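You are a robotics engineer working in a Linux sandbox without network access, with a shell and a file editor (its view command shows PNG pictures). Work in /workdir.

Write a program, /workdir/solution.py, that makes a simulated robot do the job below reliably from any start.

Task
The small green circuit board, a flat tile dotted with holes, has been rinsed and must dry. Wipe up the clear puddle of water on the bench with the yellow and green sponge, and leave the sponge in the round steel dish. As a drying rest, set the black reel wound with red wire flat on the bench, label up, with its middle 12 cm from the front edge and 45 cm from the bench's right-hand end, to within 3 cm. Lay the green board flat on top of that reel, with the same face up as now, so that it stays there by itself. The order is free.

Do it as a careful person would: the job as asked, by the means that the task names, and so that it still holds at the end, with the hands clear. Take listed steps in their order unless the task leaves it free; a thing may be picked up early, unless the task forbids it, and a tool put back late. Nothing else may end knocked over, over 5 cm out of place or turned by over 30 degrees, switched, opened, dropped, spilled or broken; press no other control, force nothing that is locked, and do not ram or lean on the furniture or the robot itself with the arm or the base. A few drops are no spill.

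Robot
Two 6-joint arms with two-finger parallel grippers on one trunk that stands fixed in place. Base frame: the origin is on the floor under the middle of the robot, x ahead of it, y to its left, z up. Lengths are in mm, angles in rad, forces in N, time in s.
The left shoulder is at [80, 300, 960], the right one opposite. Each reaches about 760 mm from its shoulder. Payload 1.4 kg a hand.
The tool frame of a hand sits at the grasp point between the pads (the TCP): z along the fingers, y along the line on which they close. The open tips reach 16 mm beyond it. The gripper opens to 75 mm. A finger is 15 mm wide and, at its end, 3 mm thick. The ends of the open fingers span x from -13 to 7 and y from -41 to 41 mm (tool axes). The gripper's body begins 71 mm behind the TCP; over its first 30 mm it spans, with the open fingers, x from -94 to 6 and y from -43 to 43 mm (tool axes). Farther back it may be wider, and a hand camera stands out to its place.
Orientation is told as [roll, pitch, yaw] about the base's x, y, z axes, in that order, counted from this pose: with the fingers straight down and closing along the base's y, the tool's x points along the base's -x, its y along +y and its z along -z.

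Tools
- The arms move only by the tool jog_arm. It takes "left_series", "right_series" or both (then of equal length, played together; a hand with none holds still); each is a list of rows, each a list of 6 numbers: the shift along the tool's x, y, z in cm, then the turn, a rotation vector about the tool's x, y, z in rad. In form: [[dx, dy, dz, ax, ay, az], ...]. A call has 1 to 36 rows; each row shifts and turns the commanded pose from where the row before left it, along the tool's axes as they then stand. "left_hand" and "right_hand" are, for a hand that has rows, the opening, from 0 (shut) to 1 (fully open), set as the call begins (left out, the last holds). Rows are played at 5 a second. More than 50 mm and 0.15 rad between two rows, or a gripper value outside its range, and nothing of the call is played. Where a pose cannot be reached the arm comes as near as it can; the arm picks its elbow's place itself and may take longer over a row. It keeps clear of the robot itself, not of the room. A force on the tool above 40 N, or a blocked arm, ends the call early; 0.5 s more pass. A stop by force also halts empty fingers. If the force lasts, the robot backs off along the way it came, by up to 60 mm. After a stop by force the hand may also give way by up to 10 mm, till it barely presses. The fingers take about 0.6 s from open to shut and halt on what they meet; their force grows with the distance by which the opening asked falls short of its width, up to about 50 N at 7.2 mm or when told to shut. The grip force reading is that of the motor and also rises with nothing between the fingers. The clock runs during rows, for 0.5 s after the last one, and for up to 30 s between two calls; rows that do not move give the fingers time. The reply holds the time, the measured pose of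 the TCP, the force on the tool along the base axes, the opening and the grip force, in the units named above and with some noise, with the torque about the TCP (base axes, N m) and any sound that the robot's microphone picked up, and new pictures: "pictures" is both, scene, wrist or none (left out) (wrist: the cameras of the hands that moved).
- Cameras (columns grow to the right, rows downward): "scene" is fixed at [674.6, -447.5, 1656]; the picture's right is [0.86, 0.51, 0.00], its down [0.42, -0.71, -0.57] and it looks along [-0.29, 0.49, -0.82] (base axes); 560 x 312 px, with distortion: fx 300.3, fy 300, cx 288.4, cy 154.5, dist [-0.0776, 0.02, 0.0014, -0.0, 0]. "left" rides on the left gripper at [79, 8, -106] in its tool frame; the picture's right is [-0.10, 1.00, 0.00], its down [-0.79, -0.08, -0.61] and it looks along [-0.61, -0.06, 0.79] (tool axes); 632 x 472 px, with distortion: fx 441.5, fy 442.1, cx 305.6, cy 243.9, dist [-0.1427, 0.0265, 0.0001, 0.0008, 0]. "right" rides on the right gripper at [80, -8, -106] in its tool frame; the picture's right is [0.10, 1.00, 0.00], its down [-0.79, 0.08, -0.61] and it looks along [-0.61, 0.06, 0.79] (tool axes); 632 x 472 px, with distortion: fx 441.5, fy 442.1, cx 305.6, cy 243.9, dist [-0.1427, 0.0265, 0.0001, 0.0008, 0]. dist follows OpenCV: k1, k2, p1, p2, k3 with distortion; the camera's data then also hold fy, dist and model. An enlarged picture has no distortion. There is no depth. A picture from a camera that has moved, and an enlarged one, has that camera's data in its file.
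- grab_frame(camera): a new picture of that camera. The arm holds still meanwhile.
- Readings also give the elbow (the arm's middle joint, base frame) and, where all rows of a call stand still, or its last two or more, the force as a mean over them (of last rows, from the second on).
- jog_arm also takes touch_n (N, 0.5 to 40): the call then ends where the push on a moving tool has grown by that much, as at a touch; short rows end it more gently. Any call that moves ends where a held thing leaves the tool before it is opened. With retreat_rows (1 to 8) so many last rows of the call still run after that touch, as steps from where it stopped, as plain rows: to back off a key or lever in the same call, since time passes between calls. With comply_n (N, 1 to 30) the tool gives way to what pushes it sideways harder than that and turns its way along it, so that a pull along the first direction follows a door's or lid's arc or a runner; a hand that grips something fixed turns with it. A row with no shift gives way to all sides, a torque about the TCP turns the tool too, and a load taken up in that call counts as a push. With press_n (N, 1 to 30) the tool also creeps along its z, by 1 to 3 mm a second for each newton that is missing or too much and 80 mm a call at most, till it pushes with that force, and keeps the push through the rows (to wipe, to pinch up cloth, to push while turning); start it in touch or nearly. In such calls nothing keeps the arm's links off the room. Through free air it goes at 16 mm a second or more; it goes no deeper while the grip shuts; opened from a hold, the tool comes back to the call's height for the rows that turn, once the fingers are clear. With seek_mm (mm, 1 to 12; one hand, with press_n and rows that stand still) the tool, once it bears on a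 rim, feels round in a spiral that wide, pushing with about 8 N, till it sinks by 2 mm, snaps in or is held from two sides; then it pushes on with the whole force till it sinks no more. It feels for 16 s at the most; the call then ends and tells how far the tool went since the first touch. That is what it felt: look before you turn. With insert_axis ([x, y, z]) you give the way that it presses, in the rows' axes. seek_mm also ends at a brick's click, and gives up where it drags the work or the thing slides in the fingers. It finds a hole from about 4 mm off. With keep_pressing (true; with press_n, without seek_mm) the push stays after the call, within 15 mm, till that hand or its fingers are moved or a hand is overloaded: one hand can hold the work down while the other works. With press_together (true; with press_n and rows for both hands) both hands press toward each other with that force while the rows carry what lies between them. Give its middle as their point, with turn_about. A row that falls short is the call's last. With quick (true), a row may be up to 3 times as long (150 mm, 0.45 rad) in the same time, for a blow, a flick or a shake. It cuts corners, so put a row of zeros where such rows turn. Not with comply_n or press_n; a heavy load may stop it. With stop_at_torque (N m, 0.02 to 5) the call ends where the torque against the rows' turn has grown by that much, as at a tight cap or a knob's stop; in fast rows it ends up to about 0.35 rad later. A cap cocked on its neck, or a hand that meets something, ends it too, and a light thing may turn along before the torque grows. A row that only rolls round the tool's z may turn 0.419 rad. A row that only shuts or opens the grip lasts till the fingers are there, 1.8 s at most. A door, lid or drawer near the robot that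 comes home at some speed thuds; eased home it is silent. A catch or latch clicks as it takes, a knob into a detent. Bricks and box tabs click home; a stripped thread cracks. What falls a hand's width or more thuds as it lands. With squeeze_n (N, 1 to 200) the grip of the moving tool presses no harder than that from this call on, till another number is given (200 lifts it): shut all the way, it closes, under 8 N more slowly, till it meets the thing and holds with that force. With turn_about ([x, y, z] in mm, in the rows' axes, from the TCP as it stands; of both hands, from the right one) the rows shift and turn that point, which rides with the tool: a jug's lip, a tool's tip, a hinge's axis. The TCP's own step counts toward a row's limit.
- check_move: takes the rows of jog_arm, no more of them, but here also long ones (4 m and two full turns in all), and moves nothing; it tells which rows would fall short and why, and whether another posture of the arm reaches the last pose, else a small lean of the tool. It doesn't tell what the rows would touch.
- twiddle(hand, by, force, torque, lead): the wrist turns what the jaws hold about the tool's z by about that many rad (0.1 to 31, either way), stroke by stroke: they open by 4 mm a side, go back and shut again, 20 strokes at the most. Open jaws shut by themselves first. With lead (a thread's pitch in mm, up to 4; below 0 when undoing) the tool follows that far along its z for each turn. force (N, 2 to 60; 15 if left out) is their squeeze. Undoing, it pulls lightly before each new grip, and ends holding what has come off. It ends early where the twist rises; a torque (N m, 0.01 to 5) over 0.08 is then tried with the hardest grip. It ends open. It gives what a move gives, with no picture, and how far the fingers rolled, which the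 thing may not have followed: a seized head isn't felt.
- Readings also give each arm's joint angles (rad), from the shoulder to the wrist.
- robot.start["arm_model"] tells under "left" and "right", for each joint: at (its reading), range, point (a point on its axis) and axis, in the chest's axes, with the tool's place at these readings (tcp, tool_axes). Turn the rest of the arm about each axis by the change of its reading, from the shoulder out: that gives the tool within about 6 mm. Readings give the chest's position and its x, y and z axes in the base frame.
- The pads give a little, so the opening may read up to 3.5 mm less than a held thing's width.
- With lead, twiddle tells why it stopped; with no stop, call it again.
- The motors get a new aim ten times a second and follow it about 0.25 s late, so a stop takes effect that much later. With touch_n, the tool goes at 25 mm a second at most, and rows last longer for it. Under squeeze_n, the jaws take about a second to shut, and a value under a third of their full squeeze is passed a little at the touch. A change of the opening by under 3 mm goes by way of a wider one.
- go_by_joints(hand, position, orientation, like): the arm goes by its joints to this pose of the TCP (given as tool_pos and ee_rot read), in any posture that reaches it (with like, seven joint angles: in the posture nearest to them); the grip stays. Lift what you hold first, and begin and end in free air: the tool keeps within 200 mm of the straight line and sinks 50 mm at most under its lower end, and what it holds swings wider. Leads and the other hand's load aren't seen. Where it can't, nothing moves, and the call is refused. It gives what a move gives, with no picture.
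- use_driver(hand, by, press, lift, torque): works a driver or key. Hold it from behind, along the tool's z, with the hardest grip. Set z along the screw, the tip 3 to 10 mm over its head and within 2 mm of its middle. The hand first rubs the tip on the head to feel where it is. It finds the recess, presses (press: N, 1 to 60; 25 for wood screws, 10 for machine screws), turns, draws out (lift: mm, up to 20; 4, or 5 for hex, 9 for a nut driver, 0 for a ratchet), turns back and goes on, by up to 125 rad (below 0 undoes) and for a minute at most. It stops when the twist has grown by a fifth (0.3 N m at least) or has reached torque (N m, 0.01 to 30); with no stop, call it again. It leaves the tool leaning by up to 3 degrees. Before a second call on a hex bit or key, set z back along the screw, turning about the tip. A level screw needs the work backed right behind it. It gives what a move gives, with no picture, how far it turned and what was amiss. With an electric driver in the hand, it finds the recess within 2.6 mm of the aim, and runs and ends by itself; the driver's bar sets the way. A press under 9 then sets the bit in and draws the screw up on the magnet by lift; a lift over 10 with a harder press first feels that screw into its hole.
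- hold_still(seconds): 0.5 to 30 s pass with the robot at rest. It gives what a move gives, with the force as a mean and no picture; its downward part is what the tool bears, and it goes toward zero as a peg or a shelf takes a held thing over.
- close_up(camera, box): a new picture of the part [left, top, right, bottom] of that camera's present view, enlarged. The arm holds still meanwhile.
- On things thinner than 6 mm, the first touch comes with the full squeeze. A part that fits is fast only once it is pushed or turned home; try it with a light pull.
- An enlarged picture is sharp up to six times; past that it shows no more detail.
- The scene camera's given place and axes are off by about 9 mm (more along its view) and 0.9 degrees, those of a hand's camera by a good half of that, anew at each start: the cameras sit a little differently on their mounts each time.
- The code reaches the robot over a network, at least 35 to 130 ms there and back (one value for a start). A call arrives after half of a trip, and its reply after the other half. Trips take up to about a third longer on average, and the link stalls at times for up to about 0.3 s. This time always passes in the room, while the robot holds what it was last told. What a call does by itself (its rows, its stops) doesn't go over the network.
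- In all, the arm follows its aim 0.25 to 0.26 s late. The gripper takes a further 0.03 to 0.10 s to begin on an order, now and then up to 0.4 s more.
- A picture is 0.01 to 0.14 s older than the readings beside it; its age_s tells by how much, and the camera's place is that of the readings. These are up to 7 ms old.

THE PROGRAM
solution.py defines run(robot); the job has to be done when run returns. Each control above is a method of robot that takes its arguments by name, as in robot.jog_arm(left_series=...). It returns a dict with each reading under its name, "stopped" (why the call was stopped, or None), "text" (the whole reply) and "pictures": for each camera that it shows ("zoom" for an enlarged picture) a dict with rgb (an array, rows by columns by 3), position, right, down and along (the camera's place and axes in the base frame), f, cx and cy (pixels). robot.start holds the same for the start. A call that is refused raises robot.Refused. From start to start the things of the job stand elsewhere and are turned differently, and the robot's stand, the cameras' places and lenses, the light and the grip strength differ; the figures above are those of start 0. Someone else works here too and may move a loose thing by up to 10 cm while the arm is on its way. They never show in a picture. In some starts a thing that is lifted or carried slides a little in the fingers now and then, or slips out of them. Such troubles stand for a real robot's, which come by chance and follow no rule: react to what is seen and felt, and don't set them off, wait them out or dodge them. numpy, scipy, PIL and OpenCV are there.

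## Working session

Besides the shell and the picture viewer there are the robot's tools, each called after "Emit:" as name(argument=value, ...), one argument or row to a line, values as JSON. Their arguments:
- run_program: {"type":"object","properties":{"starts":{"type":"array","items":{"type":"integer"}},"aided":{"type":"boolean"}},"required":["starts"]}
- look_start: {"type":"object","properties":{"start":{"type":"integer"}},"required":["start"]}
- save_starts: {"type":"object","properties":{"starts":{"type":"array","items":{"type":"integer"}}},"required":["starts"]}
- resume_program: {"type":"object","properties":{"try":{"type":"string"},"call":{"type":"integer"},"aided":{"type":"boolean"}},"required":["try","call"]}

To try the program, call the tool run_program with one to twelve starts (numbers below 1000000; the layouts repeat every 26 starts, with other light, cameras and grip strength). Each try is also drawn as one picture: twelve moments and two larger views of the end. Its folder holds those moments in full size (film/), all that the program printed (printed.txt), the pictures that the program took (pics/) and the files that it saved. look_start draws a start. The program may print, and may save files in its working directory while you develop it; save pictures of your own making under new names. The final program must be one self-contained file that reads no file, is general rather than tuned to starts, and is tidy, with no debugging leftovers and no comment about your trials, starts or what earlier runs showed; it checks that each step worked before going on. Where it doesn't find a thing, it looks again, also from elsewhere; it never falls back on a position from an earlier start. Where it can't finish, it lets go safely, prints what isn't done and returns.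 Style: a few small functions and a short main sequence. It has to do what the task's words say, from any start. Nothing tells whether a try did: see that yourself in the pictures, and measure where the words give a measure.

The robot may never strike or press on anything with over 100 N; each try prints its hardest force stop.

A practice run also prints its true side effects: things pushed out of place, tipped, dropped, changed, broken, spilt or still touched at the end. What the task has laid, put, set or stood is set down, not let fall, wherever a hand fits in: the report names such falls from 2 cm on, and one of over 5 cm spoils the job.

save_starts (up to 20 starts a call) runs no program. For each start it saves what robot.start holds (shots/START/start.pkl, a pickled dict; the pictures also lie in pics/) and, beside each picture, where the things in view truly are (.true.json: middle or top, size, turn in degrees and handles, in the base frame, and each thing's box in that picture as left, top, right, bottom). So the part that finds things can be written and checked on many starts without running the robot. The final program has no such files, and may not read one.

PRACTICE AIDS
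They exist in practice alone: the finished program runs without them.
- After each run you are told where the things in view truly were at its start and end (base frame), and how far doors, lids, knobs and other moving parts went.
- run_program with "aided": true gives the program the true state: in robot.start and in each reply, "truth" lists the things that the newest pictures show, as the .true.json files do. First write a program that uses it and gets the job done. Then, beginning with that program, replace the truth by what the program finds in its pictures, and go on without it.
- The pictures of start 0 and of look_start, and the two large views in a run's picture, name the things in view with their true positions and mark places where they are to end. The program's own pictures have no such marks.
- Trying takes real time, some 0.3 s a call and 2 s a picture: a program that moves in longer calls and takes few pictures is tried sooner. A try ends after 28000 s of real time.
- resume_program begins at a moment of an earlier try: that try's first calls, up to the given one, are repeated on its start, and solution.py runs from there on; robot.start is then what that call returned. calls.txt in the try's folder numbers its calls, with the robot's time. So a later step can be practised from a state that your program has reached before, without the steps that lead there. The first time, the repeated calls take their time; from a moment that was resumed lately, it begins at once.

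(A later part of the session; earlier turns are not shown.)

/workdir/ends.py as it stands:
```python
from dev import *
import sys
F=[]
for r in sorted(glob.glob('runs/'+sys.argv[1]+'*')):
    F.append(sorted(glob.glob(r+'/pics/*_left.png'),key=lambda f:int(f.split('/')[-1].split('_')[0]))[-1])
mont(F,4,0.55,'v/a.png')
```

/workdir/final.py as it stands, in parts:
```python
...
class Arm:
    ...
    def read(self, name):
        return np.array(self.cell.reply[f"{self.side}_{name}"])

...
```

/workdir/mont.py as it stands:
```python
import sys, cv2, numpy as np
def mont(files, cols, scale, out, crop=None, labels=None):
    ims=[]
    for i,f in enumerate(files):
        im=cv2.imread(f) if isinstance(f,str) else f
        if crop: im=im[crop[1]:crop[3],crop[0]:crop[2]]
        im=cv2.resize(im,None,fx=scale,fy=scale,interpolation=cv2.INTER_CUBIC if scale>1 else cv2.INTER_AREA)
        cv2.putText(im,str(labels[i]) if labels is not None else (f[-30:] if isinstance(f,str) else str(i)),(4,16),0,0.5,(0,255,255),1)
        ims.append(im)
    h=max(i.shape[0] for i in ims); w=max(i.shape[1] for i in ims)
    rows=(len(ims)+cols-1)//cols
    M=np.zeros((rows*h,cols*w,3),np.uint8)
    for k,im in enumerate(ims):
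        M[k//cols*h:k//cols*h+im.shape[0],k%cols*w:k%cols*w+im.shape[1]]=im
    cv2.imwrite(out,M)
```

View /workdir/v/a.png

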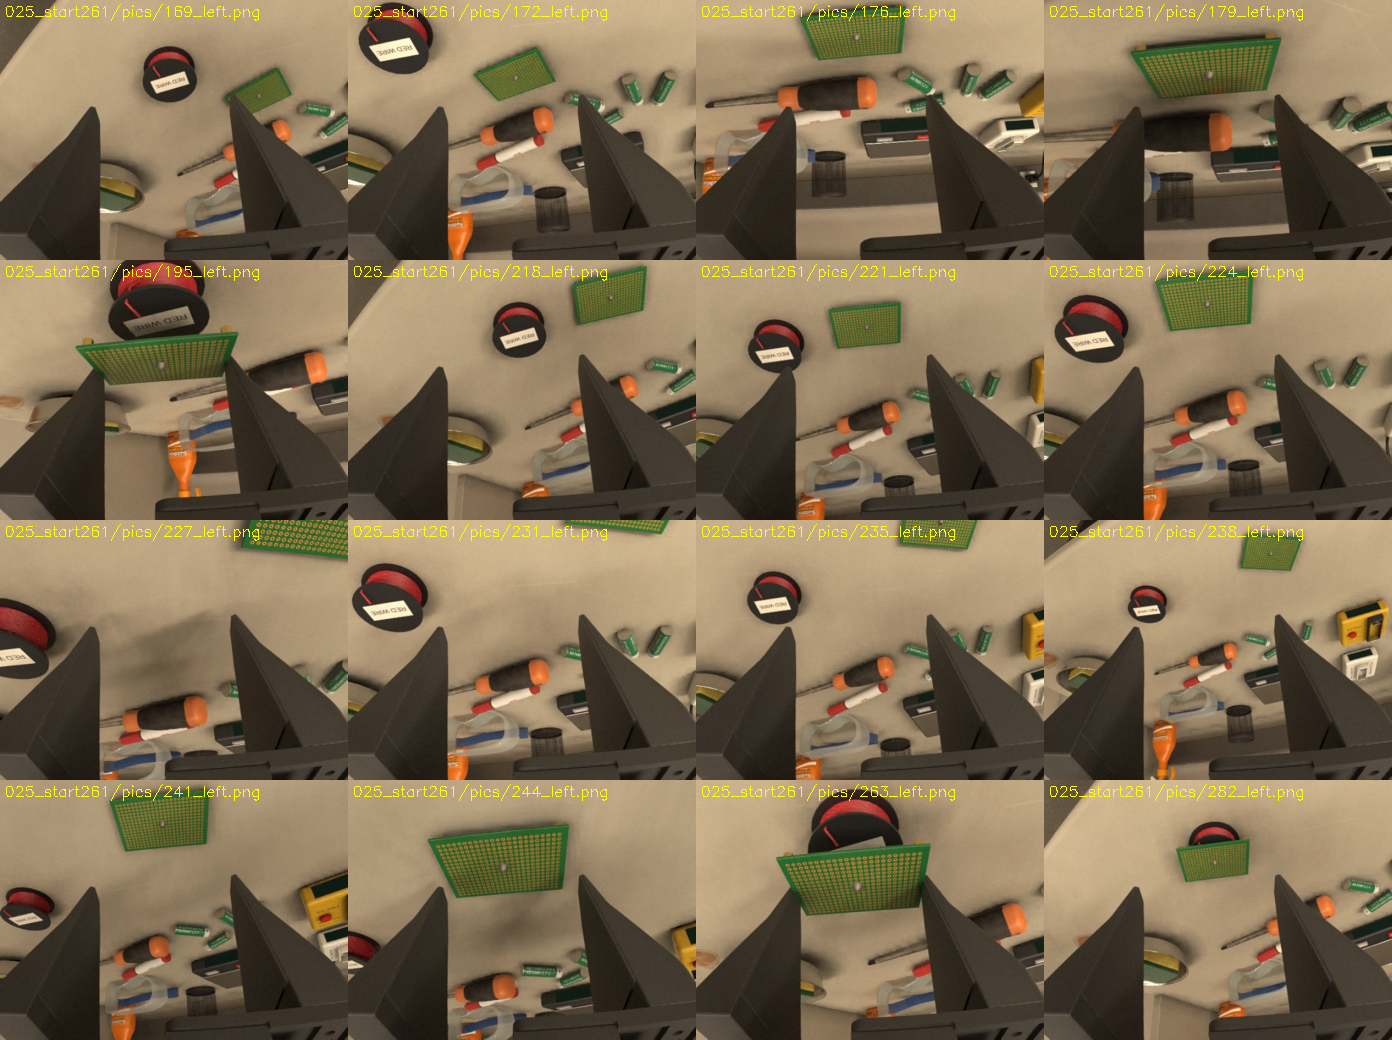

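Emit:
run_program(
  starts=[272,273,274,275,276,277,278,279,280,281,282,283],
)

```text
start 272: the program ran to its end; ended at 363 s after 233 calls; force stops 0; side effects: none; picture: runs/026_start272/film.png
truly, at the start (base frame, mm): sponge middle [518.0, -84.0, 876.0]; steel parts dish middle [406.0, -290.0, 881.0], turned -84.0 degrees; red wire reel middle [530.0, 160.0, 875.0], turned -90.0 degrees; lab bench top top [500.0, 300.0, 860.0], turned -90.0 degrees; green practice board middle [570.0, 40.0, 864.0], turned -90.0 degrees; 680 ohm resistor strip middle [650.0, 380.0, 861.0], turned -73.0 degrees; cell tester middle [680.0, 280.0, 880.0], turned -90.0 degrees; cell test button middle [680.0, 258.0, 891.0], slid to -0.0 (shut 0.0, open 2.0); rechargeable aa cell middle [665.0, 185.0, 867.0], turned -18.0 degrees; rechargeable aa cell middle [650.0, 150.0, 867.0], turned 8.0 degrees; cross screwdriver middle [650.0, -50.0, 875.0], turned -85.0 degrees; rechargeable aa cell middle [645.0, 95.0, 867.0], turned 40.0 degrees; marker pen middle [715.0, -50.0, 869.0], turned -76.0 degrees; insulating tape middle [730.0, 390.0, 869.0], turned -90.0 degrees; pliers middle [663.0, 528.0, 868.0], turned -80.0 degrees; rechargeable aa cell middle [700.0, 110.0, 867.0], turned -65.0 degrees
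truly, at the end (base frame, mm): sponge middle [407.0, -290.0, 890.0]; steel parts dish middle [406.0, -290.0, 881.0], turned -84.0 degrees; red wire reel middle [472.0, -19.0, 875.0], turned -113.0 degrees; lab bench top top [500.0, 300.0, 860.0], turned -90.0 degrees; green practice board middle [473.0, -22.0, 887.0], turned -127.0 degrees; 680 ohm resistor strip middle [650.0, 380.0, 861.0], turned -73.0 degrees; cell test button middle [680.0, 258.0, 891.0], slid to -0.0 (shut 0.0, open 2.0); cell tester middle [680.0, 280.0, 880.0], turned -90.0 degrees; rechargeable aa cell middle [650.0, 150.0, 867.0], turned 8.0 degrees; rechargeable aa cell middle [665.0, 185.0, 867.0], turned -18.0 degrees
truly, parts that move: cell test button slides from 0 (shut) to 2 (open) mm: -0 at the start, -0 to -0 on the way, -0 at the end; tester spring contact slides from 0 (shut) to 5 (open) mm: -0 at the start, -0 to -0 on the way, -0 at the end; scale power button slides from 0 (shut) to 2 (open) mm: -0 at the start, -0 to -0 on the way, -0 at the end; scale tare button slides from 0 (shut) to 2 (open) mm: -0 at the start, -0 to -0 on the way, -0 at the end

start 273: the program ran to its end; ended at 305 s after 188 calls; force stops 0; side effects: none; picture: runs/026_start273/film.png
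truly, at the start (base frame, mm): sponge middle [553.0, -37.0, 876.0]; steel parts dish middle [487.0, -239.0, 881.0], turned 87.0 degrees; red wire reel middle [530.0, 210.0, 875.0], turned -90.0 degrees; lab bench top top [500.0, 350.0, 860.0], turned -90.0 degrees; green practice board middle [570.0, 90.0, 864.0], turned -90.0 degrees; rechargeable aa cell middle [650.0, 200.0, 867.0], turned 8.0 degrees; rechargeable aa cell middle [665.0, 235.0, 867.0], turned -18.0 degrees; rechargeable aa cell middle [645.0, 145.0, 867.0], turned 40.0 degrees; rechargeable aa cell middle [700.0, 160.0, 867.0], turned -65.0 degrees; cross screwdriver middle [650.0, 0.0, 875.0], turned -85.0 degrees; pliers middle [663.0, 578.0, 868.0], turned -80.0 degrees; scale power button middle [777.0, 170.0, 888.0], slid to -0.0 (shut 0.0, open 2.0); scale tare button middle [777.0, 110.0, 888.0], slid to -0.0 (shut 0.0, open 2.0); marker pen middle [715.0, 0.0, 869.0], turned -76.0 degrees
truly, at the end (base frame, mm): sponge middle [489.0, -242.0, 890.0]; steel parts dish middle [487.0, -239.0, 881.0], turned 87.0 degrees; red wire reel middle [473.0, 26.0, 875.0], turned -113.0 degrees; green practice board middle [475.0, 23.0, 887.0], turned -123.0 degrees; rechargeable aa cell middle [650.0, 200.0, 867.0], turned 8.0 degrees; rechargeable aa cell middle [665.0, 235.0, 867.0], turned -18.0 degrees; rechargeable aa cell middle [645.0, 145.0, 867.0], turned 40.0 degrees
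truly, parts that move: scale power button slides from 0 (shut) to 2 (open) mm: -0 at the start, -0 to -0 on the way, -0 at the end; scale tare button slides from 0 (shut) to 2 (open) mm: -0 at the start, -0 to -0 on the way, -0 at the end; cell test button slides from 0 (shut) to 2 (open) mm: -0 at the start, -0 to -0 on the way, -0 at the end; tester spring contact slides from 0 (shut) to 5 (open) mm: -0 at the start, -0 to -0 on the way, -0 at the end; charger spring contact slides from 0 (shut) to 5 (open) mm: -0 at the start, -0 to -0 on the way, -0 at the end

start 274: the program ran to its end; ended at 375 s after 248 calls; force stops 0; side effects: none; picture: runs/026_start274/film.png
truly, at the start (base frame, mm): sponge middle [560.0, -70.0, 876.0]; steel parts dish middle [460.0, -247.0, 881.0], turned -47.0 degrees; red wire reel middle [530.0, 210.0, 875.0], turned -90.0 degrees; lab bench top top [500.0, 350.0, 860.0], turned -90.0 degrees; green practice board middle [570.0, 90.0, 864.0], turned -90.0 degrees; rechargeable aa cell middle [650.0, 200.0, 867.0], turned 8.0 degrees; rechargeable aa cell middle [665.0, 235.0, 867.0], turned -18.0 degrees; cell tester middle [680.0, 330.0, 880.0], turned -90.0 degrees; 680 ohm resistor strip middle [650.0, 430.0, 861.0], turned -73.0 degrees; rechargeable aa cell middle [645.0, 145.0, 867.0], turned 40.0 degrees; rechargeable aa cell middle [700.0, 160.0, 867.0], turned -65.0 degrees; insulating tape middle [730.0, 440.0, 869.0], turned -90.0 degrees; cross screwdriver middle [650.0, 0.0, 875.0], turned -85.0 degrees; pliers middle [663.0, 578.0, 868.0], turned -80.0 degrees; scale power button middle [777.0, 170.0, 888.0], slid to -0.0 (shut 0.0, open 2.0); scale tare button middle [777.0,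 110.0, 888.0], slid to -0.0 (shut 0.0, open 2.0)
truly, at the end (base frame, mm): sponge middle [459.0, -244.0, 890.0]; steel parts dish middle [460.0, -247.0, 881.0], turned -47.0 degrees; red wire reel middle [475.0, 23.0, 875.0], turned -109.0 degrees; lab bench top top [500.0, 350.0, 860.0], turned -90.0 degrees; green practice board middle [478.0, 21.0, 887.0], turned -123.0 degrees; 680 ohm resistor strip middle [650.0, 430.0, 861.0], turned -73.0 degrees; rechargeable aa cell middle [650.0, 200.0, 867.0], turned 8.0 degrees; rechargeable aa cell middle [665.0, 235.0, 867.0], turned -18.0 degrees; cell tester middle [680.0, 330.0, 880.0], turned -90.0 degrees; rechargeable aa cell middle [645.0, 145.0, 867.0], turned 40.0 degrees
truly, parts that move: scale power button slides from 0 (shut) to 2 (open) mm: -0 at the start, -0 to -0 on the way, -0 at the end; scale tare button slides from 0 (shut) to 2 (open) mm: -0 at the start, -0 to -0 on the way, -0 at the end; tester spring contact slides from 0 (shut) to 5 (open) mm: -0 at the start, -0 to -0 on the way, -0 at the end; cell test button slides from 0 (shut) to 2 (open) mm: -0 at the start, -0 to -0 on the way, -0 at the end
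Trouble: the reel is not where it was

start 275: the program ran to its end; ended at 301 s after 191 calls; force stops 0; side effects: none; picture: runs/026_start275/film.png
truly, at the start (base frame, mm): sponge middle [466.0, -5.0, 876.0]; steel parts dish middle [444.0, -181.0, 881.0], turned 94.0 degrees; red wire reel middle [530.0, 260.0, 875.0], turned -90.0 degrees; lab bench top top [500.0, 400.0, 860.0], turned -90.0 degrees; green practice board middle [570.0, 140.0, 864.0], turned -90.0 degrees; rechargeable aa cell middle [650.0, 250.0, 867.0], turned 8.0 degrees; rechargeable aa cell middle [665.0, 285.0, 867.0], turned -18.0 degrees; rechargeable aa cell middle [645.0, 195.0, 867.0], turned 40.0 degrees; cell tester middle [680.0, 380.0, 880.0], turned -90.0 degrees; 680 ohm resistor strip middle [650.0, 480.0, 861.0], turned -73.0 degrees; rechargeable aa cell middle [700.0, 210.0, 867.0], turned -65.0 degrees; cross screwdriver middle [650.0, 50.0, 875.0], turned -85.0 degrees; insulating tape middle [730.0, 490.0, 869.0], turned -90.0 degrees; scale power button middle [777.0, 220.0, 888.0], slid to -0.0 (shut 0.0, open 2.0); scale tare button middle [777.0, 160.0, 888.0], slid to -0.0 (shut 0.0, open 2.0); marker pen middle [715.0, 50.0, 869.0], turned -76.0 degrees
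truly, at the end (base frame, mm): sponge middle [446.0, -182.0, 890.0]; steel parts dish middle [444.0, -181.0, 881.0], turned 94.0 degrees; red wire reel middle [470.0, 76.0, 875.0], turned -114.0 degrees; lab bench top top [500.0, 400.0, 860.0], turned -90.0 degrees; green practice board middle [471.0, 74.0, 887.0], turned -117.0 degrees; rechargeable aa cell middle [650.0, 250.0, 867.0], turned 8.0 degrees; rechargeable aa cell middle [645.0, 195.0, 867.0], turned 40.0 degrees; rechargeable aa cell middle [665.0, 285.0, 867.0], turned -18.0 degrees; cell tester middle [680.0, 380.0, 880.0], turned -90.0 degrees; 680 ohm resistor strip middle [650.0, 480.0, 861.0], turned -73.0 degrees
truly, parts that move: scale power button slides from 0 (shut) to 2 (open) mm: -0 at the start, -0 to -0 on the way, -0 at the end; scale tare button slides from 0 (shut) to 2 (open) mm: -0 at the start, -0 to -0 on the way, -0 at the end; tester spring contact slides from 0 (shut) to 5 (open) mm: -0 at the start, -0 to -0 on the way, -0 at the end; cell test button slides from 0 (shut) to 2 (open) mm: -0 at the start, -0 to -0 on the way, -0 at the end

start 276: the program ran to its end; ended at 303 s after 191 calls; force stops 0; side effects: none; picture: runs/026_start276/film.png
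truly, at the start (base frame, mm): sponge middle [467.0, 19.0, 876.0]; steel parts dish middle [474.0, -187.0, 881.0], turned -150.0 degrees; red wire reel middle [530.0, 210.0, 875.0], turned -90.0 degrees; lab bench top top [500.0, 350.0, 860.0], turned -90.0 degrees; green practice board middle [570.0, 90.0, 864.0], turned -90.0 degrees; rechargeable aa cell middle [650.0, 200.0, 867.0], turned 8.0 degrees; rechargeable aa cell middle [665.0, 235.0, 867.0], turned -18.0 degrees; rechargeable aa cell middle [645.0, 145.0, 867.0], turned 40.0 degrees; rechargeable aa cell middle [700.0, 160.0, 867.0], turned -65.0 degrees; cross screwdriver middle [650.0, 0.0, 875.0], turned -85.0 degrees; scale power button middle [777.0, 170.0, 888.0], slid to -0.0 (shut 0.0, open 2.0); scale tare button middle [777.0, 110.0, 888.0], slid to -0.0 (shut 0.0, open 2.0); marker pen middle [715.0, 0.0, 869.0], turned -76.0 degrees
truly, at the end (base frame, mm): sponge middle [475.0, -188.0, 890.0]; steel parts dish middle [474.0, -187.0, 881.0], turned -150.0 degrees; red wire reel middle [475.0, 29.0, 875.0], turned -108.0 degrees; green practice board middle [476.0, 26.0, 887.0], turned -123.0 degrees; rechargeable aa cell middle [650.0, 200.0, 867.0], turned 8.0 degrees; rechargeable aa cell middle [665.0, 235.0, 867.0], turned -18.0 degrees; rechargeable aa cell middle [645.0, 145.0, 867.0], turned 40.0 degrees
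truly, parts that move: scale power button slides from 0 (shut) to 2 (open) mm: -0 at the start, -0 to -0 on the way, -0 at the end; scale tare button slides from 0 (shut) to 2 (open) mm: -0 at the start, -0 to -0 on the way, -0 at the end; cell test button slides from 0 (shut) to 2 (open) mm: -0 at the start, -0 to -0 on the way, -0 at the end; tester spring contact slides from 0 (shut) to 5 (open) mm: -0 at the start, -0 to -0 on the way, -0 at the end

start 277: the program ran to its end; ended at 294 s after 196 calls; force stops 0; side effects: none; picture: runs/026_start277/film.png
truly, at the start (base frame, mm): sponge middle [489.0, -23.0, 876.0]; steel parts dish middle [390.0, -176.0, 881.0], turned 70.0 degrees; red wire reel middle [480.0, 210.0, 875.0], turned -90.0 degrees; green practice board middle [520.0, 90.0, 864.0], turned -90.0 degrees; rechargeable aa cell middle [600.0, 200.0, 867.0], turned 8.0 degrees; rechargeable aa cell middle [615.0, 235.0, 867.0], turned -18.0 degrees; cell test button middle [630.0, 308.0, 891.0], slid to -0.0 (shut 0.0, open 2.0); cell tester middle [630.0, 330.0, 880.0], turned -90.0 degrees; 680 ohm resistor strip middle [600.0, 430.0, 861.0], turned -73.0 degrees; rechargeable aa cell middle [595.0, 145.0, 867.0], turned 40.0 degrees; rechargeable aa cell middle [650.0, 160.0, 867.0], turned -65.0 degrees; insulating tape middle [680.0, 440.0, 869.0], turned -90.0 degrees; cross screwdriver middle [600.0, 0.0, 875.0], turned -85.0 degrees; pliers middle [613.0, 578.0, 868.0], turned -80.0 degrees; scale power button middle [727.0, 170.0, 888.0], slid to -0.0 (shut 0.0, open 2.0); scale tare button middle [727.0, 110.0, 888.0], slid to -0.0 (shut 0.0, open 2.0)
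truly, at the end (base frame, mm): sponge middle [393.0, -174.0, 890.0]; steel parts dish middle [390.0, -176.0, 881.0], turned 70.0 degrees; red wire reel middle [423.0, 32.0, 875.0], turned -116.0 degrees; lab bench top top [450.0, 350.0, 860.0], turned -90.0 degrees; green practice board middle [425.0, 30.0, 887.0], turned -126.0 degrees; 680 ohm resistor strip middle [600.0, 430.0, 861.0], turned -73.0 degrees; rechargeable aa cell middle [600.0, 200.0, 867.0], turned 8.0 degrees; cell test button middle [630.0, 308.0, 891.0], slid to -0.0 (shut 0.0, open 2.0); rechargeable aa cell middle [615.0, 235.0, 867.0], turned -18.0 degrees; cell tester middle [630.0, 330.0, 880.0], turned -90.0 degrees; rechargeable aa cell middle [595.0, 145.0, 867.0], turned 40.0 degrees; rechargeable aa cell middle [650.0, 160.0, 867.0], turned -65.0 degrees; insulating tape middle [680.0, 440.0, 869.0], turned -90.0 degrees; pliers middle [613.0, 578.0, 868.0], turned -80.0 degrees
truly, parts that move: cell test button slides from 0 (shut) to 2 (open) mm: -0 at the start, -0 to -0 on the way, -0 at the end; scale power button slides from 0 (shut) to 2 (open) mm: -0 at the start, -0 to -0 on the way, -0 at the end; scale tare button slides from 0 (shut) to 2 (open) mm: -0 at the start, -0 to -0 on the way, -0 at the end; tester spring contact slides from 0 (shut) to 5 (open) mm: -0 at the start, -0 to -0 on the way, -0 at the end; charger spring contact slides from 0 (shut) to 5 (open) mm: -0 at the start, -0 to -0 on the way, -0 at the end

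start 278: the program ran to its end; ended at 301 s after 199 calls; force stops 0; side effects: none; picture: runs/026_start278/film.png
truly, at the start (base frame, mm): sponge middle [529.0, -85.0, 876.0]; steel parts dish middle [517.0, -248.0, 881.0], turned 70.0 degrees; red wire reel middle [530.0, 160.0, 875.0], turned -90.0 degrees; lab bench top top [500.0, 300.0, 860.0], turned -90.0 degrees; green practice board middle [570.0, 40.0, 864.0], turned -90.0 degrees; 680 ohm resistor strip middle [650.0, 380.0, 861.0], turned -73.0 degrees; cell tester middle [680.0, 280.0, 880.0], turned -90.0 degrees; rechargeable aa cell middle [665.0, 185.0, 867.0], turned -18.0 degrees; rechargeable aa cell middle [650.0, 150.0, 867.0], turned 8.0 degrees; rechargeable aa cell middle [645.0, 95.0, 867.0], turned 40.0 degrees; insulating tape middle [730.0, 390.0, 869.0], turned -90.0 degrees; pliers middle [663.0, 528.0, 868.0], turned -80.0 degrees; rechargeable aa cell middle [700.0, 110.0, 867.0], turned -65.0 degrees; cross screwdriver middle [650.0, -50.0, 875.0], turned -85.0 degrees; marker pen middle [715.0, -50.0, 869.0], turned -76.0 degrees
truly, at the end (base frame, mm): sponge middle [519.0, -247.0, 890.0]; steel parts dish middle [517.0, -248.0, 881.0], turned 70.0 degrees; red wire reel middle [470.0, -25.0, 875.0], turned -113.0 degrees; lab bench top top [500.0, 300.0, 860.0], turned -90.0 degrees; green practice board middle [468.0, -28.0, 887.0], turned -128.0 degrees; 680 ohm resistor strip middle [650.0, 380.0, 861.0], turned -73.0 degrees; cell tester middle [680.0, 280.0, 880.0], turned -90.0 degrees; rechargeable aa cell middle [650.0, 150.0, 867.0], turned 8.0 degrees; rechargeable aa cell middle [665.0, 185.0, 867.0], turned -18.0 degrees
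truly, parts that move: tester spring contact slides from 0 (shut) to 5 (open) mm: -0 at the start, -0 to -0 on the way, -0 at the end; cell test button slides from 0 (shut) to 2 (open) mm: -0 at the start, -0 to -0 on the way, -0 at the end; scale power button slides from 0 (shut) to 2 (open) mm: -0 at the start, -0 to -0 on the way, -0 at the end; scale tare button slides from 0 (shut) to 2 (open) mm: -0 at the start, -0 to -0 on the way, -0 at the end

start 279: the program ran to its end; ended at 290 s after 191 calls; force stops 0; side effects: none; picture: runs/026_start279/film.png
truly, at the start (base frame, mm): sponge middle [511.0, -51.0, 876.0]; steel parts dish middle [445.0, -221.0, 881.0], turned 86.0 degrees; red wire reel middle [530.0, 210.0, 875.0], turned -90.0 degrees; lab bench top top [500.0, 350.0, 860.0], turned -90.0 degrees; green practice board middle [570.0, 90.0, 864.0], turned -90.0 degrees; rechargeable aa cell middle [650.0, 200.0, 867.0], turned 8.0 degrees; rechargeable aa cell middle [665.0, 235.0, 867.0], turned -18.0 degrees; cell tester middle [680.0, 330.0, 880.0], turned -90.0 degrees; 680 ohm resistor strip middle [650.0, 430.0, 861.0], turned -73.0 degrees; rechargeable aa cell middle [645.0, 145.0, 867.0], turned 40.0 degrees; rechargeable aa cell middle [700.0, 160.0, 867.0], turned -65.0 degrees; insulating tape middle [730.0, 440.0, 869.0], turned -90.0 degrees; cross screwdriver middle [650.0, 0.0, 875.0], turned -85.0 degrees; pliers middle [663.0, 578.0, 868.0], turned -80.0 degrees; scale power button middle [777.0, 170.0, 888.0], slid to -0.0 (shut 0.0, open 2.0); scale tare button middle [777.0, 110.0, 888.0], slid to -0.0 (shut 0.0, open 2.0)
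truly, at the end (base frame, mm): sponge middle [443.0, -220.0, 890.0]; steel parts dish middle [445.0, -221.0, 881.0], turned 86.0 degrees; red wire reel middle [478.0, 36.0, 875.0], turned -111.0 degrees; lab bench top top [500.0, 350.0, 860.0], turned -90.0 degrees; green practice board middle [480.0, 32.0, 887.0], turned -120.0 degrees; 680 ohm resistor strip middle [650.0, 430.0, 861.0], turned -73.0 degrees; rechargeable aa cell middle [650.0, 200.0, 867.0], turned 8.0 degrees; rechargeable aa cell middle [665.0, 235.0, 867.0], turned -18.0 degrees; cell tester middle [680.0, 330.0, 880.0], turned -90.0 degrees; rechargeable aa cell middle [645.0, 145.0, 867.0], turned 40.0 degrees
truly, parts that move: scale power button slides from 0 (shut) to 2 (open) mm: -0 at the start, -0 to -0 on the way, -0 at the end; scale tare button slides from 0 (shut) to 2 (open) mm: -0 at the start, -0 to -0 on the way, -0 at the end; cell test button slides from 0 (shut) to 2 (open) mm: -0 at the start, -0 to -0 on the way, -0 at the end; tester spring contact slides from 0 (shut) to 5 (open) mm: -0 at the start, -0 to -0 on the way, -0 at the end

start 280: the program ran to its end; ended at 306 s after 197 calls; force stops 0; side effects: none; picture: runs/026_start280/film.png
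truly, at the start (base frame, mm): sponge middle [476.0, -59.0, 876.0]; steel parts dish middle [514.0, -257.0, 881.0], turned -65.0 degrees; red wire reel middle [530.0, 210.0, 875.0], turned -90.0 degrees; green practice board middle [570.0, 90.0, 864.0], turned -90.0 degrees; rechargeable aa cell middle [650.0, 200.0, 867.0], turned 8.0 degrees; rechargeable aa cell middle [665.0, 235.0, 867.0], turned -18.0 degrees; rechargeable aa cell middle [645.0, 145.0, 867.0], turned 40.0 degrees; rechargeable aa cell middle [700.0, 160.0, 867.0], turned -65.0 degrees; cross screwdriver middle [650.0, 0.0, 875.0], turned -85.0 degrees; scale power button middle [777.0, 170.0, 888.0], slid to -0.0 (shut 0.0, open 2.0); scale tare button middle [777.0, 110.0, 888.0], slid to -0.0 (shut 0.0, open 2.0); marker pen middle [715.0, 0.0, 869.0], turned -76.0 degrees
truly, at the end (base frame, mm): sponge middle [517.0, -257.0, 890.0]; steel parts dish middle [514.0, -257.0, 881.0], turned -65.0 degrees; red wire reel middle [474.0, 26.0, 875.0], turned -108.0 degrees; green practice board middle [472.0, 23.0, 887.0], turned -123.0 degrees; rechargeable aa cell middle [650.0, 200.0, 867.0], turned 8.0 degrees; rechargeable aa cell middle [665.0, 235.0, 867.0], turned -18.0 degrees; rechargeable aa cell middle [645.0, 145.0, 867.0], turned 40.0 degrees
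truly, parts that move: scale power button slides from 0 (shut) to 2 (open) mm: -0 at the start, -0 to -0 on the way, -0 at the end; scale tare button slides from 0 (shut) to 2 (open) mm: -0 at the start, -0 to -0 on the way, -0 at the end; cell test button slides from 0 (shut) to 2 (open) mm: -0 at the start, -0 to -0 on the way, -0 at the end; tester spring contact slides from 0 (shut) to 5 (open) mm: -0 at the start, -0 to -0 on the way, -0 at the end; charger spring contact slides from 0 (shut) to 5 (open) mm: -0 at the start, -0 to -0 on the way, -0 at the end

start 281: the program ran to its end; ended at 296 s after 190 calls; force stops 0; side effects: none; picture: runs/026_start281/film.png
truly, at the start (base frame, mm): sponge middle [409.0, -49.0, 876.0]; steel parts dish middle [484.0, -234.0, 881.0], turned 167.0 degrees; red wire reel middle [480.0, 210.0, 875.0], turned -90.0 degrees; green practice board middle [520.0, 90.0, 864.0], turned -90.0 degrees; rechargeable aa cell middle [600.0, 200.0, 867.0], turned 8.0 degrees; rechargeable aa cell middle [615.0, 235.0, 867.0], turned -18.0 degrees; cell tester middle [630.0, 330.0, 880.0], turned -90.0 degrees; 680 ohm resistor strip middle [600.0, 430.0, 861.0], turned -73.0 degrees; rechargeable aa cell middle [595.0, 145.0, 867.0], turned 40.0 degrees; rechargeable aa cell middle [650.0, 160.0, 867.0], turned -65.0 degrees; insulating tape middle [680.0, 440.0, 869.0], turned -90.0 degrees; cross screwdriver middle [600.0, 0.0, 875.0], turned -85.0 degrees; scale power button middle [727.0, 170.0, 888.0], slid to -0.0 (shut 0.0, open 2.0); pliers middle [613.0, 578.0, 868.0], turned -80.0 degrees; scale tare button middle [727.0, 110.0, 888.0], slid to -0.0 (shut 0.0, open 2.0); cell charger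 middle [790.0, 330.0, 881.0], turned -90.0 degrees
truly, at the end (base frame, mm): sponge middle [482.0, -234.0, 890.0]; steel parts dish middle [484.0, -234.0, 881.0], turned 167.0 degrees; red wire reel middle [421.0, 29.0, 875.0], turned -116.0 degrees; lab bench top top [450.0, 350.0, 860.0], turned -90.0 degrees; green practice board middle [422.0, 27.0, 887.0], turned -126.0 degrees; 680 ohm resistor strip middle [600.0, 430.0, 861.0], turned -73.0 degrees; rechargeable aa cell middle [600.0, 200.0, 867.0], turned 8.0 degrees; rechargeable aa cell middle [615.0, 235.0, 867.0], turned -18.0 degrees; cell tester middle [630.0, 330.0, 880.0], turned -90.0 degrees; rechargeable aa cell middle [595.0, 145.0, 867.0], turned 40.0 degrees; rechargeable aa cell middle [650.0, 160.0, 867.0], turned -65.0 degrees; pliers middle [613.0, 578.0, 868.0], turned -80.0 degrees; insulating tape middle [680.0, 440.0, 869.0], turned -90.0 degrees
truly, parts that move: scale power button slides from 0 (shut) to 2 (open) mm: -0 at the start, -0 to -0 on the way, -0 at the end; scale tare button slides from 0 (shut) to 2 (open) mm: -0 at the start, -0 to -0 on the way, -0 at the end; cell test button slides from 0 (shut) to 2 (open) mm: -0 at the start, -0 to -0 on the way, -0 at the end; tester spring contact slides from 0 (shut) to 5 (open) mm: -0 at the start, -0 to -0 on the way, -0 at the end; charger spring contact slides from 0 (shut) to 5 (open) mm: -0 at the start, -0 to -0 on the way, -0 at the end

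start 282: the program ran to its end; ended at 329 s after 209 calls; force stops 0; side effects: none; picture: runs/026_start282/film.png
truly, at the start (base frame, mm): sponge middle [516.0, 33.0, 876.0]; steel parts dish middle [515.0, -171.0, 881.0], turned -125.0 degrees; red wire reel middle [580.0, 260.0, 875.0], turned -90.0 degrees; lab bench top top [550.0, 400.0, 860.0], turned -90.0 degrees; green practice board middle [620.0, 140.0, 864.0], turned -90.0 degrees; rechargeable aa cell middle [700.0, 250.0, 867.0], turned 8.0 degrees; rechargeable aa cell middle [695.0, 195.0, 867.0], turned 40.0 degrees; rechargeable aa cell middle [715.0, 285.0, 867.0], turned -18.0 degrees; cell test button middle [730.0, 358.0, 891.0], slid to -0.0 (shut 0.0, open 2.0); cell tester middle [730.0, 380.0, 880.0], turned -90.0 degrees; 680 ohm resistor strip middle [700.0, 480.0, 861.0], turned -73.0 degrees; cross screwdriver middle [700.0, 50.0, 875.0], turned -85.0 degrees
truly, at the end (base frame, mm): sponge middle [516.0, -171.0, 890.0]; steel parts dish middle [515.0, -171.0, 881.0], turned -125.0 degrees; red wire reel middle [526.0, 73.0, 875.0], turned -112.0 degrees; lab bench top top [550.0, 400.0, 860.0], turned -90.0 degrees; green practice board middle [527.0, 69.0, 887.0], turned -115.0 degrees
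truly, parts that move: cell test button slides from 0 (shut) to 2 (open) mm: -0 at the start, -0 to -0 on the way, -0 at the end; tester spring contact slides from 0 (shut) to 5 (open) mm: -0 at the start, -0 to -0 on the way, -0 at the end; scale tare button slides from 0 (shut) to 2 (open) mm: -0 at the start, -0 to -0 on the way, -0 at the end; scale power button slides from 0 (shut) to 2 (open) mm: -0 at the start, -0 to -0 on the way, -0 at the end

start 283: the program ran to its end; ended at 299 s after 194 calls; force stops 0; side effects: none; picture: runs/026_start283/film.png
truly, at the start (base frame, mm): sponge middle [613.0, -124.0, 876.0]; steel parts dish middle [423.0, -196.0, 881.0], turned -97.0 degrees; red wire reel middle [530.0, 260.0, 875.0], turned -90.0 degrees; green practice board middle [570.0, 140.0, 864.0], turned -90.0 degrees; rechargeable aa cell middle [650.0, 250.0, 867.0], turned 8.0 degrees; rechargeable aa cell middle [665.0, 285.0, 867.0], turned -18.0 degrees; rechargeable aa cell middle [645.0, 195.0, 867.0], turned 40.0 degrees; 680 ohm resistor strip middle [650.0, 480.0, 861.0], turned -73.0 degrees; rechargeable aa cell middle [700.0, 210.0, 867.0], turned -65.0 degrees; cross screwdriver middle [650.0, 50.0, 875.0], turned -85.0 degrees; insulating tape middle [730.0, 490.0, 869.0], turned -90.0 degrees; scale power button middle [777.0, 220.0, 888.0], slid to -0.0 (shut 0.0, open 2.0); scale tare button middle [777.0, 160.0, 888.0], slid to -0.0 (shut 0.0, open 2.0); marker pen middle [715.0, 50.0, 869.0], turned -76.0 degrees
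truly, at the end (base frame, mm): sponge middle [427.0, -189.0, 890.0]; steel parts dish middle [423.0, -196.0, 881.0], turned -97.0 degrees; red wire reel middle [471.0, 64.0, 875.0], turned -115.0 degrees; green practice board middle [473.0, 61.0, 887.0], turned -118.0 degrees; rechargeable aa cell middle [650.0, 250.0, 867.0], turned 8.0 degrees; rechargeable aa cell middle [645.0, 195.0, 867.0], turned 40.0 degrees; rechargeable aa cell middle [665.0, 285.0, 867.0], turned -18.0 degrees
truly, parts that move: scale power button slides from 0 (shut) to 2 (open) mm: -0 at the start, -0 to -0 on the way, -0 at the end; scale tare button slides from 0 (shut) to 2 (open) mm: -0 at the start, -0 to -0 on the way, -0 at the end; tester spring contact slides from 0 (shut) to 5 (open) mm: -0 at the start, -0 to -0 on the way, -0 at the end; cell test button slides from 0 (shut) to 2 (open) mm: -0 at the start, -0 to -0 on the way, -0 at the end
```

```bash
cd /workdir; grep -H "Trouble\|Not done" runs/01[7-9]*/printed.txt runs/02*/printed.txt | cut -c6-140
```

```text
017_start131/printed.txt:Trouble: dropped on purpose
017_start132/printed.txt:Trouble: the board lies where no hand can take it
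017_start132/printed.txt:Trouble: the board lies where no hand can take it
017_start132/printed.txt:Trouble: the board lies where no hand can take it
017_start132/printed.txt:Trouble: the board lies where no hand can take it
017_start132/printed.txt:Trouble: the board lies where no hand can take it
017_start132/printed.txt:Trouble: the board lies where no hand can take it
017_start132/printed.txt:Trouble: the board lies where no hand can take it
017_start132/printed.txt:Not done: laying the board on the reel
017_start141/printed.txt:Trouble: dropped on purpose
017_start147/printed.txt:Trouble: dropped on purpose
017_start159/printed.txt:Trouble: stopped in row 1 (left hand): the force on the tool passed its limit at 40 N (the readings are from a
017_start159/printed.txt:Trouble: stopped in row 2 (left hand): the force on the tool passed its limit at 40 N (the readings are from a
017_start159/printed.txt:Trouble: the sponge lies where no hand can take it
017_start159/printed.txt:Trouble: stopped in row 4 (left hand): the force on the tool passed its limit at 40 N (the readings are from a
017_start159/printed.txt:Trouble: the sponge lies where no hand can take it
017_start159/printed.txt:Trouble: stopped in row 3 (left hand): the force on the tool passed its limit at 40 N (the readings are from a
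017_start159/printed.txt:Trouble: the sponge lies where no hand can take it
017_start159/printed.txt:Trouble: stopped in row 4 (left hand): the force on the tool passed its limit at 40 N (the readings are from a
017_start159/printed.txt:Trouble: the sponge lies where no hand can take it
017_start159/printed.txt:Trouble: stopped in row 2 (left hand): the force on the tool passed its limit at 40 N (the readings are from a
017_start159/printed.txt:Trouble: the sponge lies where no hand can take it
017_start159/printed.txt:Trouble: stopped in row 4 (left hand): the force on the tool passed its limit at 40 N (the readings are from a
017_start159/printed.txt:Trouble: the sponge lies where no hand can take it
017_start159/printed.txt:Trouble: stopped in row 3 (left hand): the force on the tool passed its limit at 40 N (the readings are from a
017_start159/printed.txt:Trouble: stopped in row 3 (left hand): the force on the tool passed its limit at 40 N (the readings are from a
017_start159/printed.txt:Trouble: stopped in row 3 (left hand): the force on the tool passed its limit at 40 N (the readings are from a
017_start159/printed.txt:Trouble: stopped in row 4 (left hand): the force on the tool passed its limit at 40 N (the readings are from a
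017_start159/printed.txt:Trouble: stopped in row 3 (left hand): the force on the tool passed its limit at 40 N (the readings are from a
017_start159/printed.txt:Trouble: stopped in row 3 (left hand): the force on the tool passed its limit at 40 N (the readings are from a
017_start159/printed.txt:Trouble: stopped in row 3 (left hand): the force on the tool passed its limit at 40 N (the readings are from a
017_start159/printed.txt:Trouble: stopped in row 3 (left hand): the force on the tool passed its limit at 40 N (the readings are from a
017_start159/printed.txt:Trouble: stopped in row 3 (left hand): the force on the tool passed its limit at 40 N (the readings are from a
017_start159/printed.txt:Trouble: stopped in row 3 (left hand): the force on the tool passed its limit at 40 N (the readings are from a
017_start159/printed.txt:Trouble: stopped in row 3 (left hand): the force on the tool passed its limit at 40 N (the readings are from a
017_start159/printed.txt:Trouble: stopped in row 4 (left hand): the force on the tool passed its limit at 40 N (the readings are from a
017_start159/printed.txt:Trouble: stopped in row 4 (left hand): the force on the tool passed its limit at 40 N (the readings are from a
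017_start159/printed.txt:Trouble: stopped in row 2 (left hand): the force on the tool passed its limit at 40 N (the readings are from a
017_start159/printed.txt:Trouble: stopped in row 3 (left hand): the force on the tool passed its limit at 40 N (the readings are from a
017_start159/printed.txt:Trouble: stopped in row 3 (left hand): the force on the tool passed its limit at 40 N (the readings are from a
017_start159/printed.txt:Trouble: stopped in row 4 (left hand): the force on the tool passed its limit at 40 N (the readings are from a
017_start159/printed.txt:Trouble: stopped in row 3 (left hand): the force on the tool passed its limit at 40 N (the readings are from a
017_start159/printed.txt:Trouble: stopped in row 3 (left hand): the force on the tool passed its limit at 40 N (the readings are from a
017_start159/printed.txt:Trouble: stopped in row 3 (left hand): the force on the tool passed its limit at 40 N (the readings are from a
017_start159/printed.txt:Trouble: stopped in row 3 (left hand): the force on the tool passed its limit at 40 N (the readings are from a
017_start159/printed.txt:Trouble: stopped in row 3 (left hand): the force on the tool passed its limit at 40 N (the readings are from a
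017_start159/printed.txt:Trouble: stopped in row 3 (left hand): the force on the tool passed its limit at 40 N (the readings are from a
017_start159/printed.txt:Trouble: stopped in row 3 (left hand): the force on the tool passed its limit at 40 N (the readings are from a
017_start159/printed.txt:Trouble: stopped in row 4 (left hand): the force on the tool passed its limit at 40 N (the readings are from a
017_start159/printed.txt:Trouble: stopped in row 3 (left hand): the force on the tool passed its limit at 40 N (the readings are from a
017_start159/printed.txt:Trouble: stopped in row 3 (left hand): the force on the tool passed its limit at 40 N (the readings are from a
017_start159/printed.txt:Trouble: stopped in row 4 (left hand): the force on the tool passed its limit at 40 N (the readings are from a
017_start159/printed.txt:Trouble: stopped in row 3 (left hand): the force on the tool passed its limit at 40 N (the readings are from a
017_start159/printed.txt:Trouble: stopped in row 3 (left hand): the force on the tool passed its limit at 40 N (the readings are from a
017_start159/printed.txt:Trouble: stopped in row 3 (left hand): the force on the tool passed its limit at 40 N (the readings are from a
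017_start159/printed.txt:Trouble: stopped in row 3 (left hand): the force on the tool passed its limit at 40 N (the readings are from a
017_start159/printed.txt:Trouble: stopped in row 3 (left hand): the force on the tool passed its limit at 40 N (the readings are from a
017_start159/printed.txt:Trouble: stopped in row 3 (left hand): the force on the tool passed its limit at 40 N (the readings are from a
017_start159/printed.txt:Trouble: stopped in row 3 (left hand): the force on the tool passed its limit at 40 N (the readings are from a
017_start159/printed.txt:Trouble: stopped in row 3 (left hand): the force on the tool passed its limit at 40 N (the readings are from a
017_start159/printed.txt:Trouble: stopped in row 3 (left hand): the force on the tool passed its limit at 40 N (the readings are from a
017_start159/printed.txt:Trouble: stopped in row 4 (left hand): the force on the tool passed its limit at 40 N (the readings are from a
017_start159/printed.txt:Trouble: stopped in row 3 (left hand): the force on the tool passed its limit at 40 N (the readings are from a
017_start159/printed.txt:Trouble: stopped in row 3 (left hand): the force on the tool passed its limit at 40 N (the readings are from a
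017_start159/printed.txt:Trouble: stopped in row 3 (left hand): the force on the tool passed its limit at 40 N (the readings are from a
017_start159/printed.txt:Trouble: stopped in row 3 (left hand): the force on the tool passed its limit at 40 N (the readings are from a
017_start159/printed.txt:Trouble: stopped in row 2 (left hand): the force on the tool passed its limit at 40 N (the readings are from a
017_start159/printed.txt:Trouble: stopped in row 3 (left hand): the force on the tool passed its limit at 40 N (the readings are from a
017_start159/printed.txt:Trouble: stopped in row 4 (left hand): the force on the tool passed its limit at 40 N (the readings are from a
017_start159/printed.txt:Trouble: stopped in row 3 (left hand): the force on the tool passed its limit at 40 N (the readings are from a
017_start159/printed.txt:Not done: setting the reel in its place
017_start159/printed.txt:Not done: laying the board on the reel
017_start168/printed.txt:Trouble: dropped on purpose
021_start132/printed.txt:Trouble: the board does not sit well in the fingers
021_start142/printed.txt:Trouble: the board does not sit well in the fingers
021_start151/printed.txt:Trouble: stopped in row 5 (left hand): the held thing left the tool; the commanded pose is now the measured on
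022_start132/printed.txt:Not done: setting the reel in its place
022_start132/printed.txt:Not done: laying the board on the reel
023_start132/printed.txt:Trouble: the board could not be taken
025_start261/printed.txt:Trouble: the reel is not where it was
026_start274/printed.txt:Trouble: the reel is not where it was
```

```bash
cd /workdir && python ends.py 026 && cp v/a.png v/b.png && ls runs/026_start274/pics/*_left.png | xargs -n1 basename | tr '\n' ' '; grep -n "grab_frame" runs/026_start274/calls.txt | sed -n 22,30p | cut -c1-100
```

```text
000_left.png 004_left.png 011_left.png 014_left.png 018_left.png 042_left.png 125_left.png 152_left.png 155_left.png 159_left.png 193_left.png 196_left.png 200_left.png 206_left.png 217_left.png 240_left.png 243_left.png 246_left.png 251_left.png 263_left.png 281_left.png 284_left.png 159:159 252.2 s grab_frame
163:163 259.5 s grab_frame
166:166 262.5 s grab_frame
169:169 265.8 s grab_frame
175:175 272.4 s grab_frame
185:185 286.1 s grab_frame
202:202 310.5 s grab_frame
206:206 317.6 s grab_frame
209:209 320.7 s grab_frame
```

View /workdir/v/b.png

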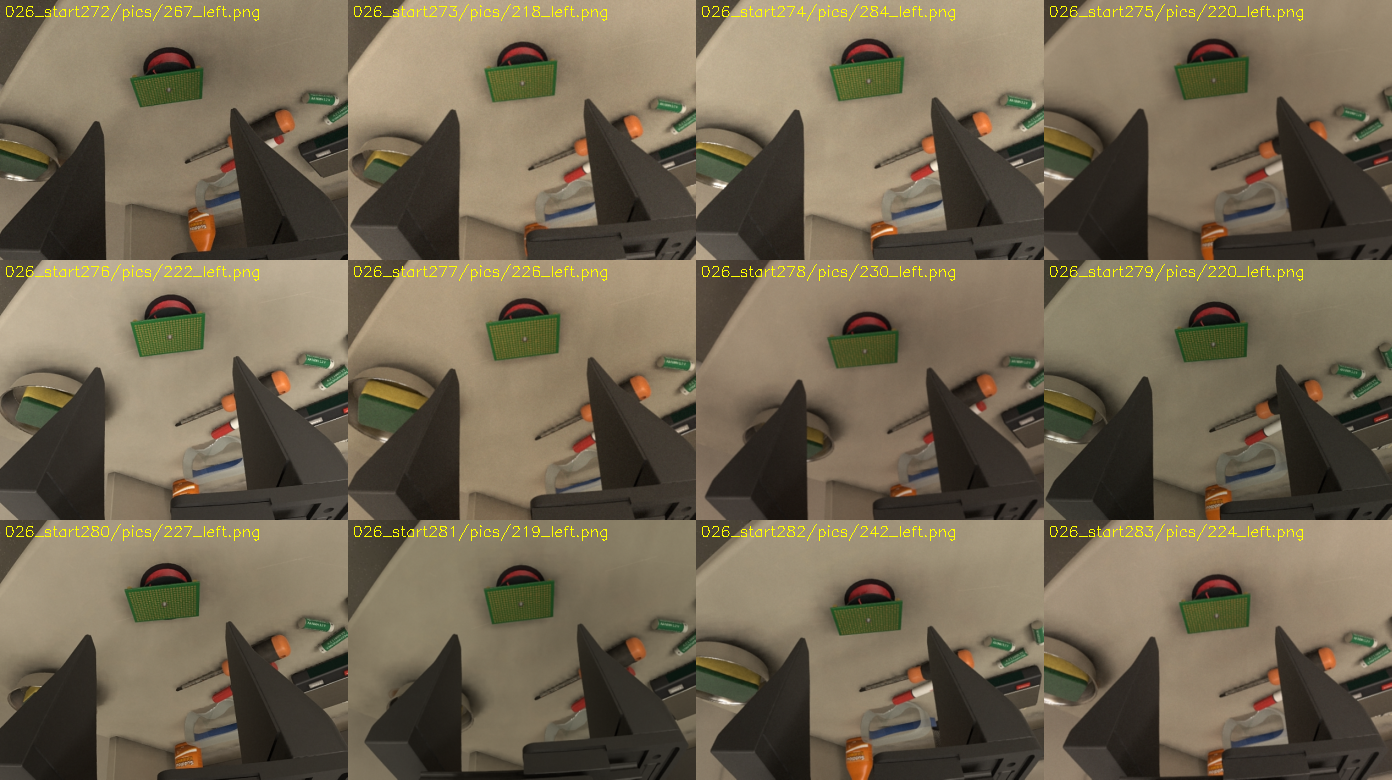

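```bash
cd /workdir && python - <<'E'
from dev import *
def held(r):
    F=sorted(glob.glob(f'runs/{r}/pics/*_left.png'),key=lambda f:int(f.split('/')[-1].split('_')[0]))
    return F[-3]
mont(['runs/025_start261/pics/195_left.png','runs/026_start274/pics/217_left.png']+[held(r) for r in ('026_start273','026_start276','026_start282','026_start272')],3,0.7,'v/a.png')
E
python - <<'E'
import glob,os
os.chdir('/workdir')
for r in sorted(glob.glob('runs/02[1-4]*')):
    L=open(r+'/dbg.txt').read().split('\n'); lean=None
    for i,l in enumerate(L):
        w=l.split()
        if len(w)>5 and w[1]=='PLAN' and w[2]=='board': lean=w[5]
        if len(w)>9 and w[1]=='reel' and w[3]=='share' and 'spot board' in L[i-1]:
            z=L[i-1].replace('[',' ').split()
            if len(z)>5 and float(z[5])>895: print(r[5:],lean,z[5],' '.join(w[3:11]))
E
```

```text
021_start128 30 905.27 share 1.00 strain 0.0 vis 46 rms 0.07
021_start132 25 904.63 share 1.00 strain 0.1 vis 42 rms 0.07
021_start142 30 903.52 share 1.00 strain 0.3 vis 44 rms 0.07
021_start145 30 903.85 share 1.00 strain 0.2 vis 43 rms 0.07
021_start151 20 903.67 share 1.00 strain 0.3 vis 41 rms 0.07
021_start152 40 904.24 share 1.00 strain 0.3 vis 37 rms 0.14
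021_start159 25 904.28 share 1.00 strain 0.0 vis 42 rms 0.07
021_start60 30 903.7 share 1.00 strain 0.5 vis 42 rms 0.07
022_start134 20 903.28 share 1.00 strain 0.2 vis 41 rms 0.07
022_start136 20 904.42 share 1.00 strain 0.3 vis 41 rms 0.08
022_start141 25 903.72 share 1.00 strain 0.0 vis 25 rms 0.07
022_start155 20 903.38 share 1.00 strain 0.1 vis 41 rms 0.06
023_start132 25 906.09 share 1.00 strain 0.1 vis 42 rms 0.07
023_start146 35 905.08 share 1.00 strain 0.4 vis 50 rms 0.08
023_start148 30 905.17 share 1.00 strain 0.1 vis 43 rms 0.07
023_start153 20 903.79 share 1.00 strain 0.0 vis 41 rms 0.07
024_start132 25 905.69 share 1.00 strain 0.1 vis 43 rms 0.07
```

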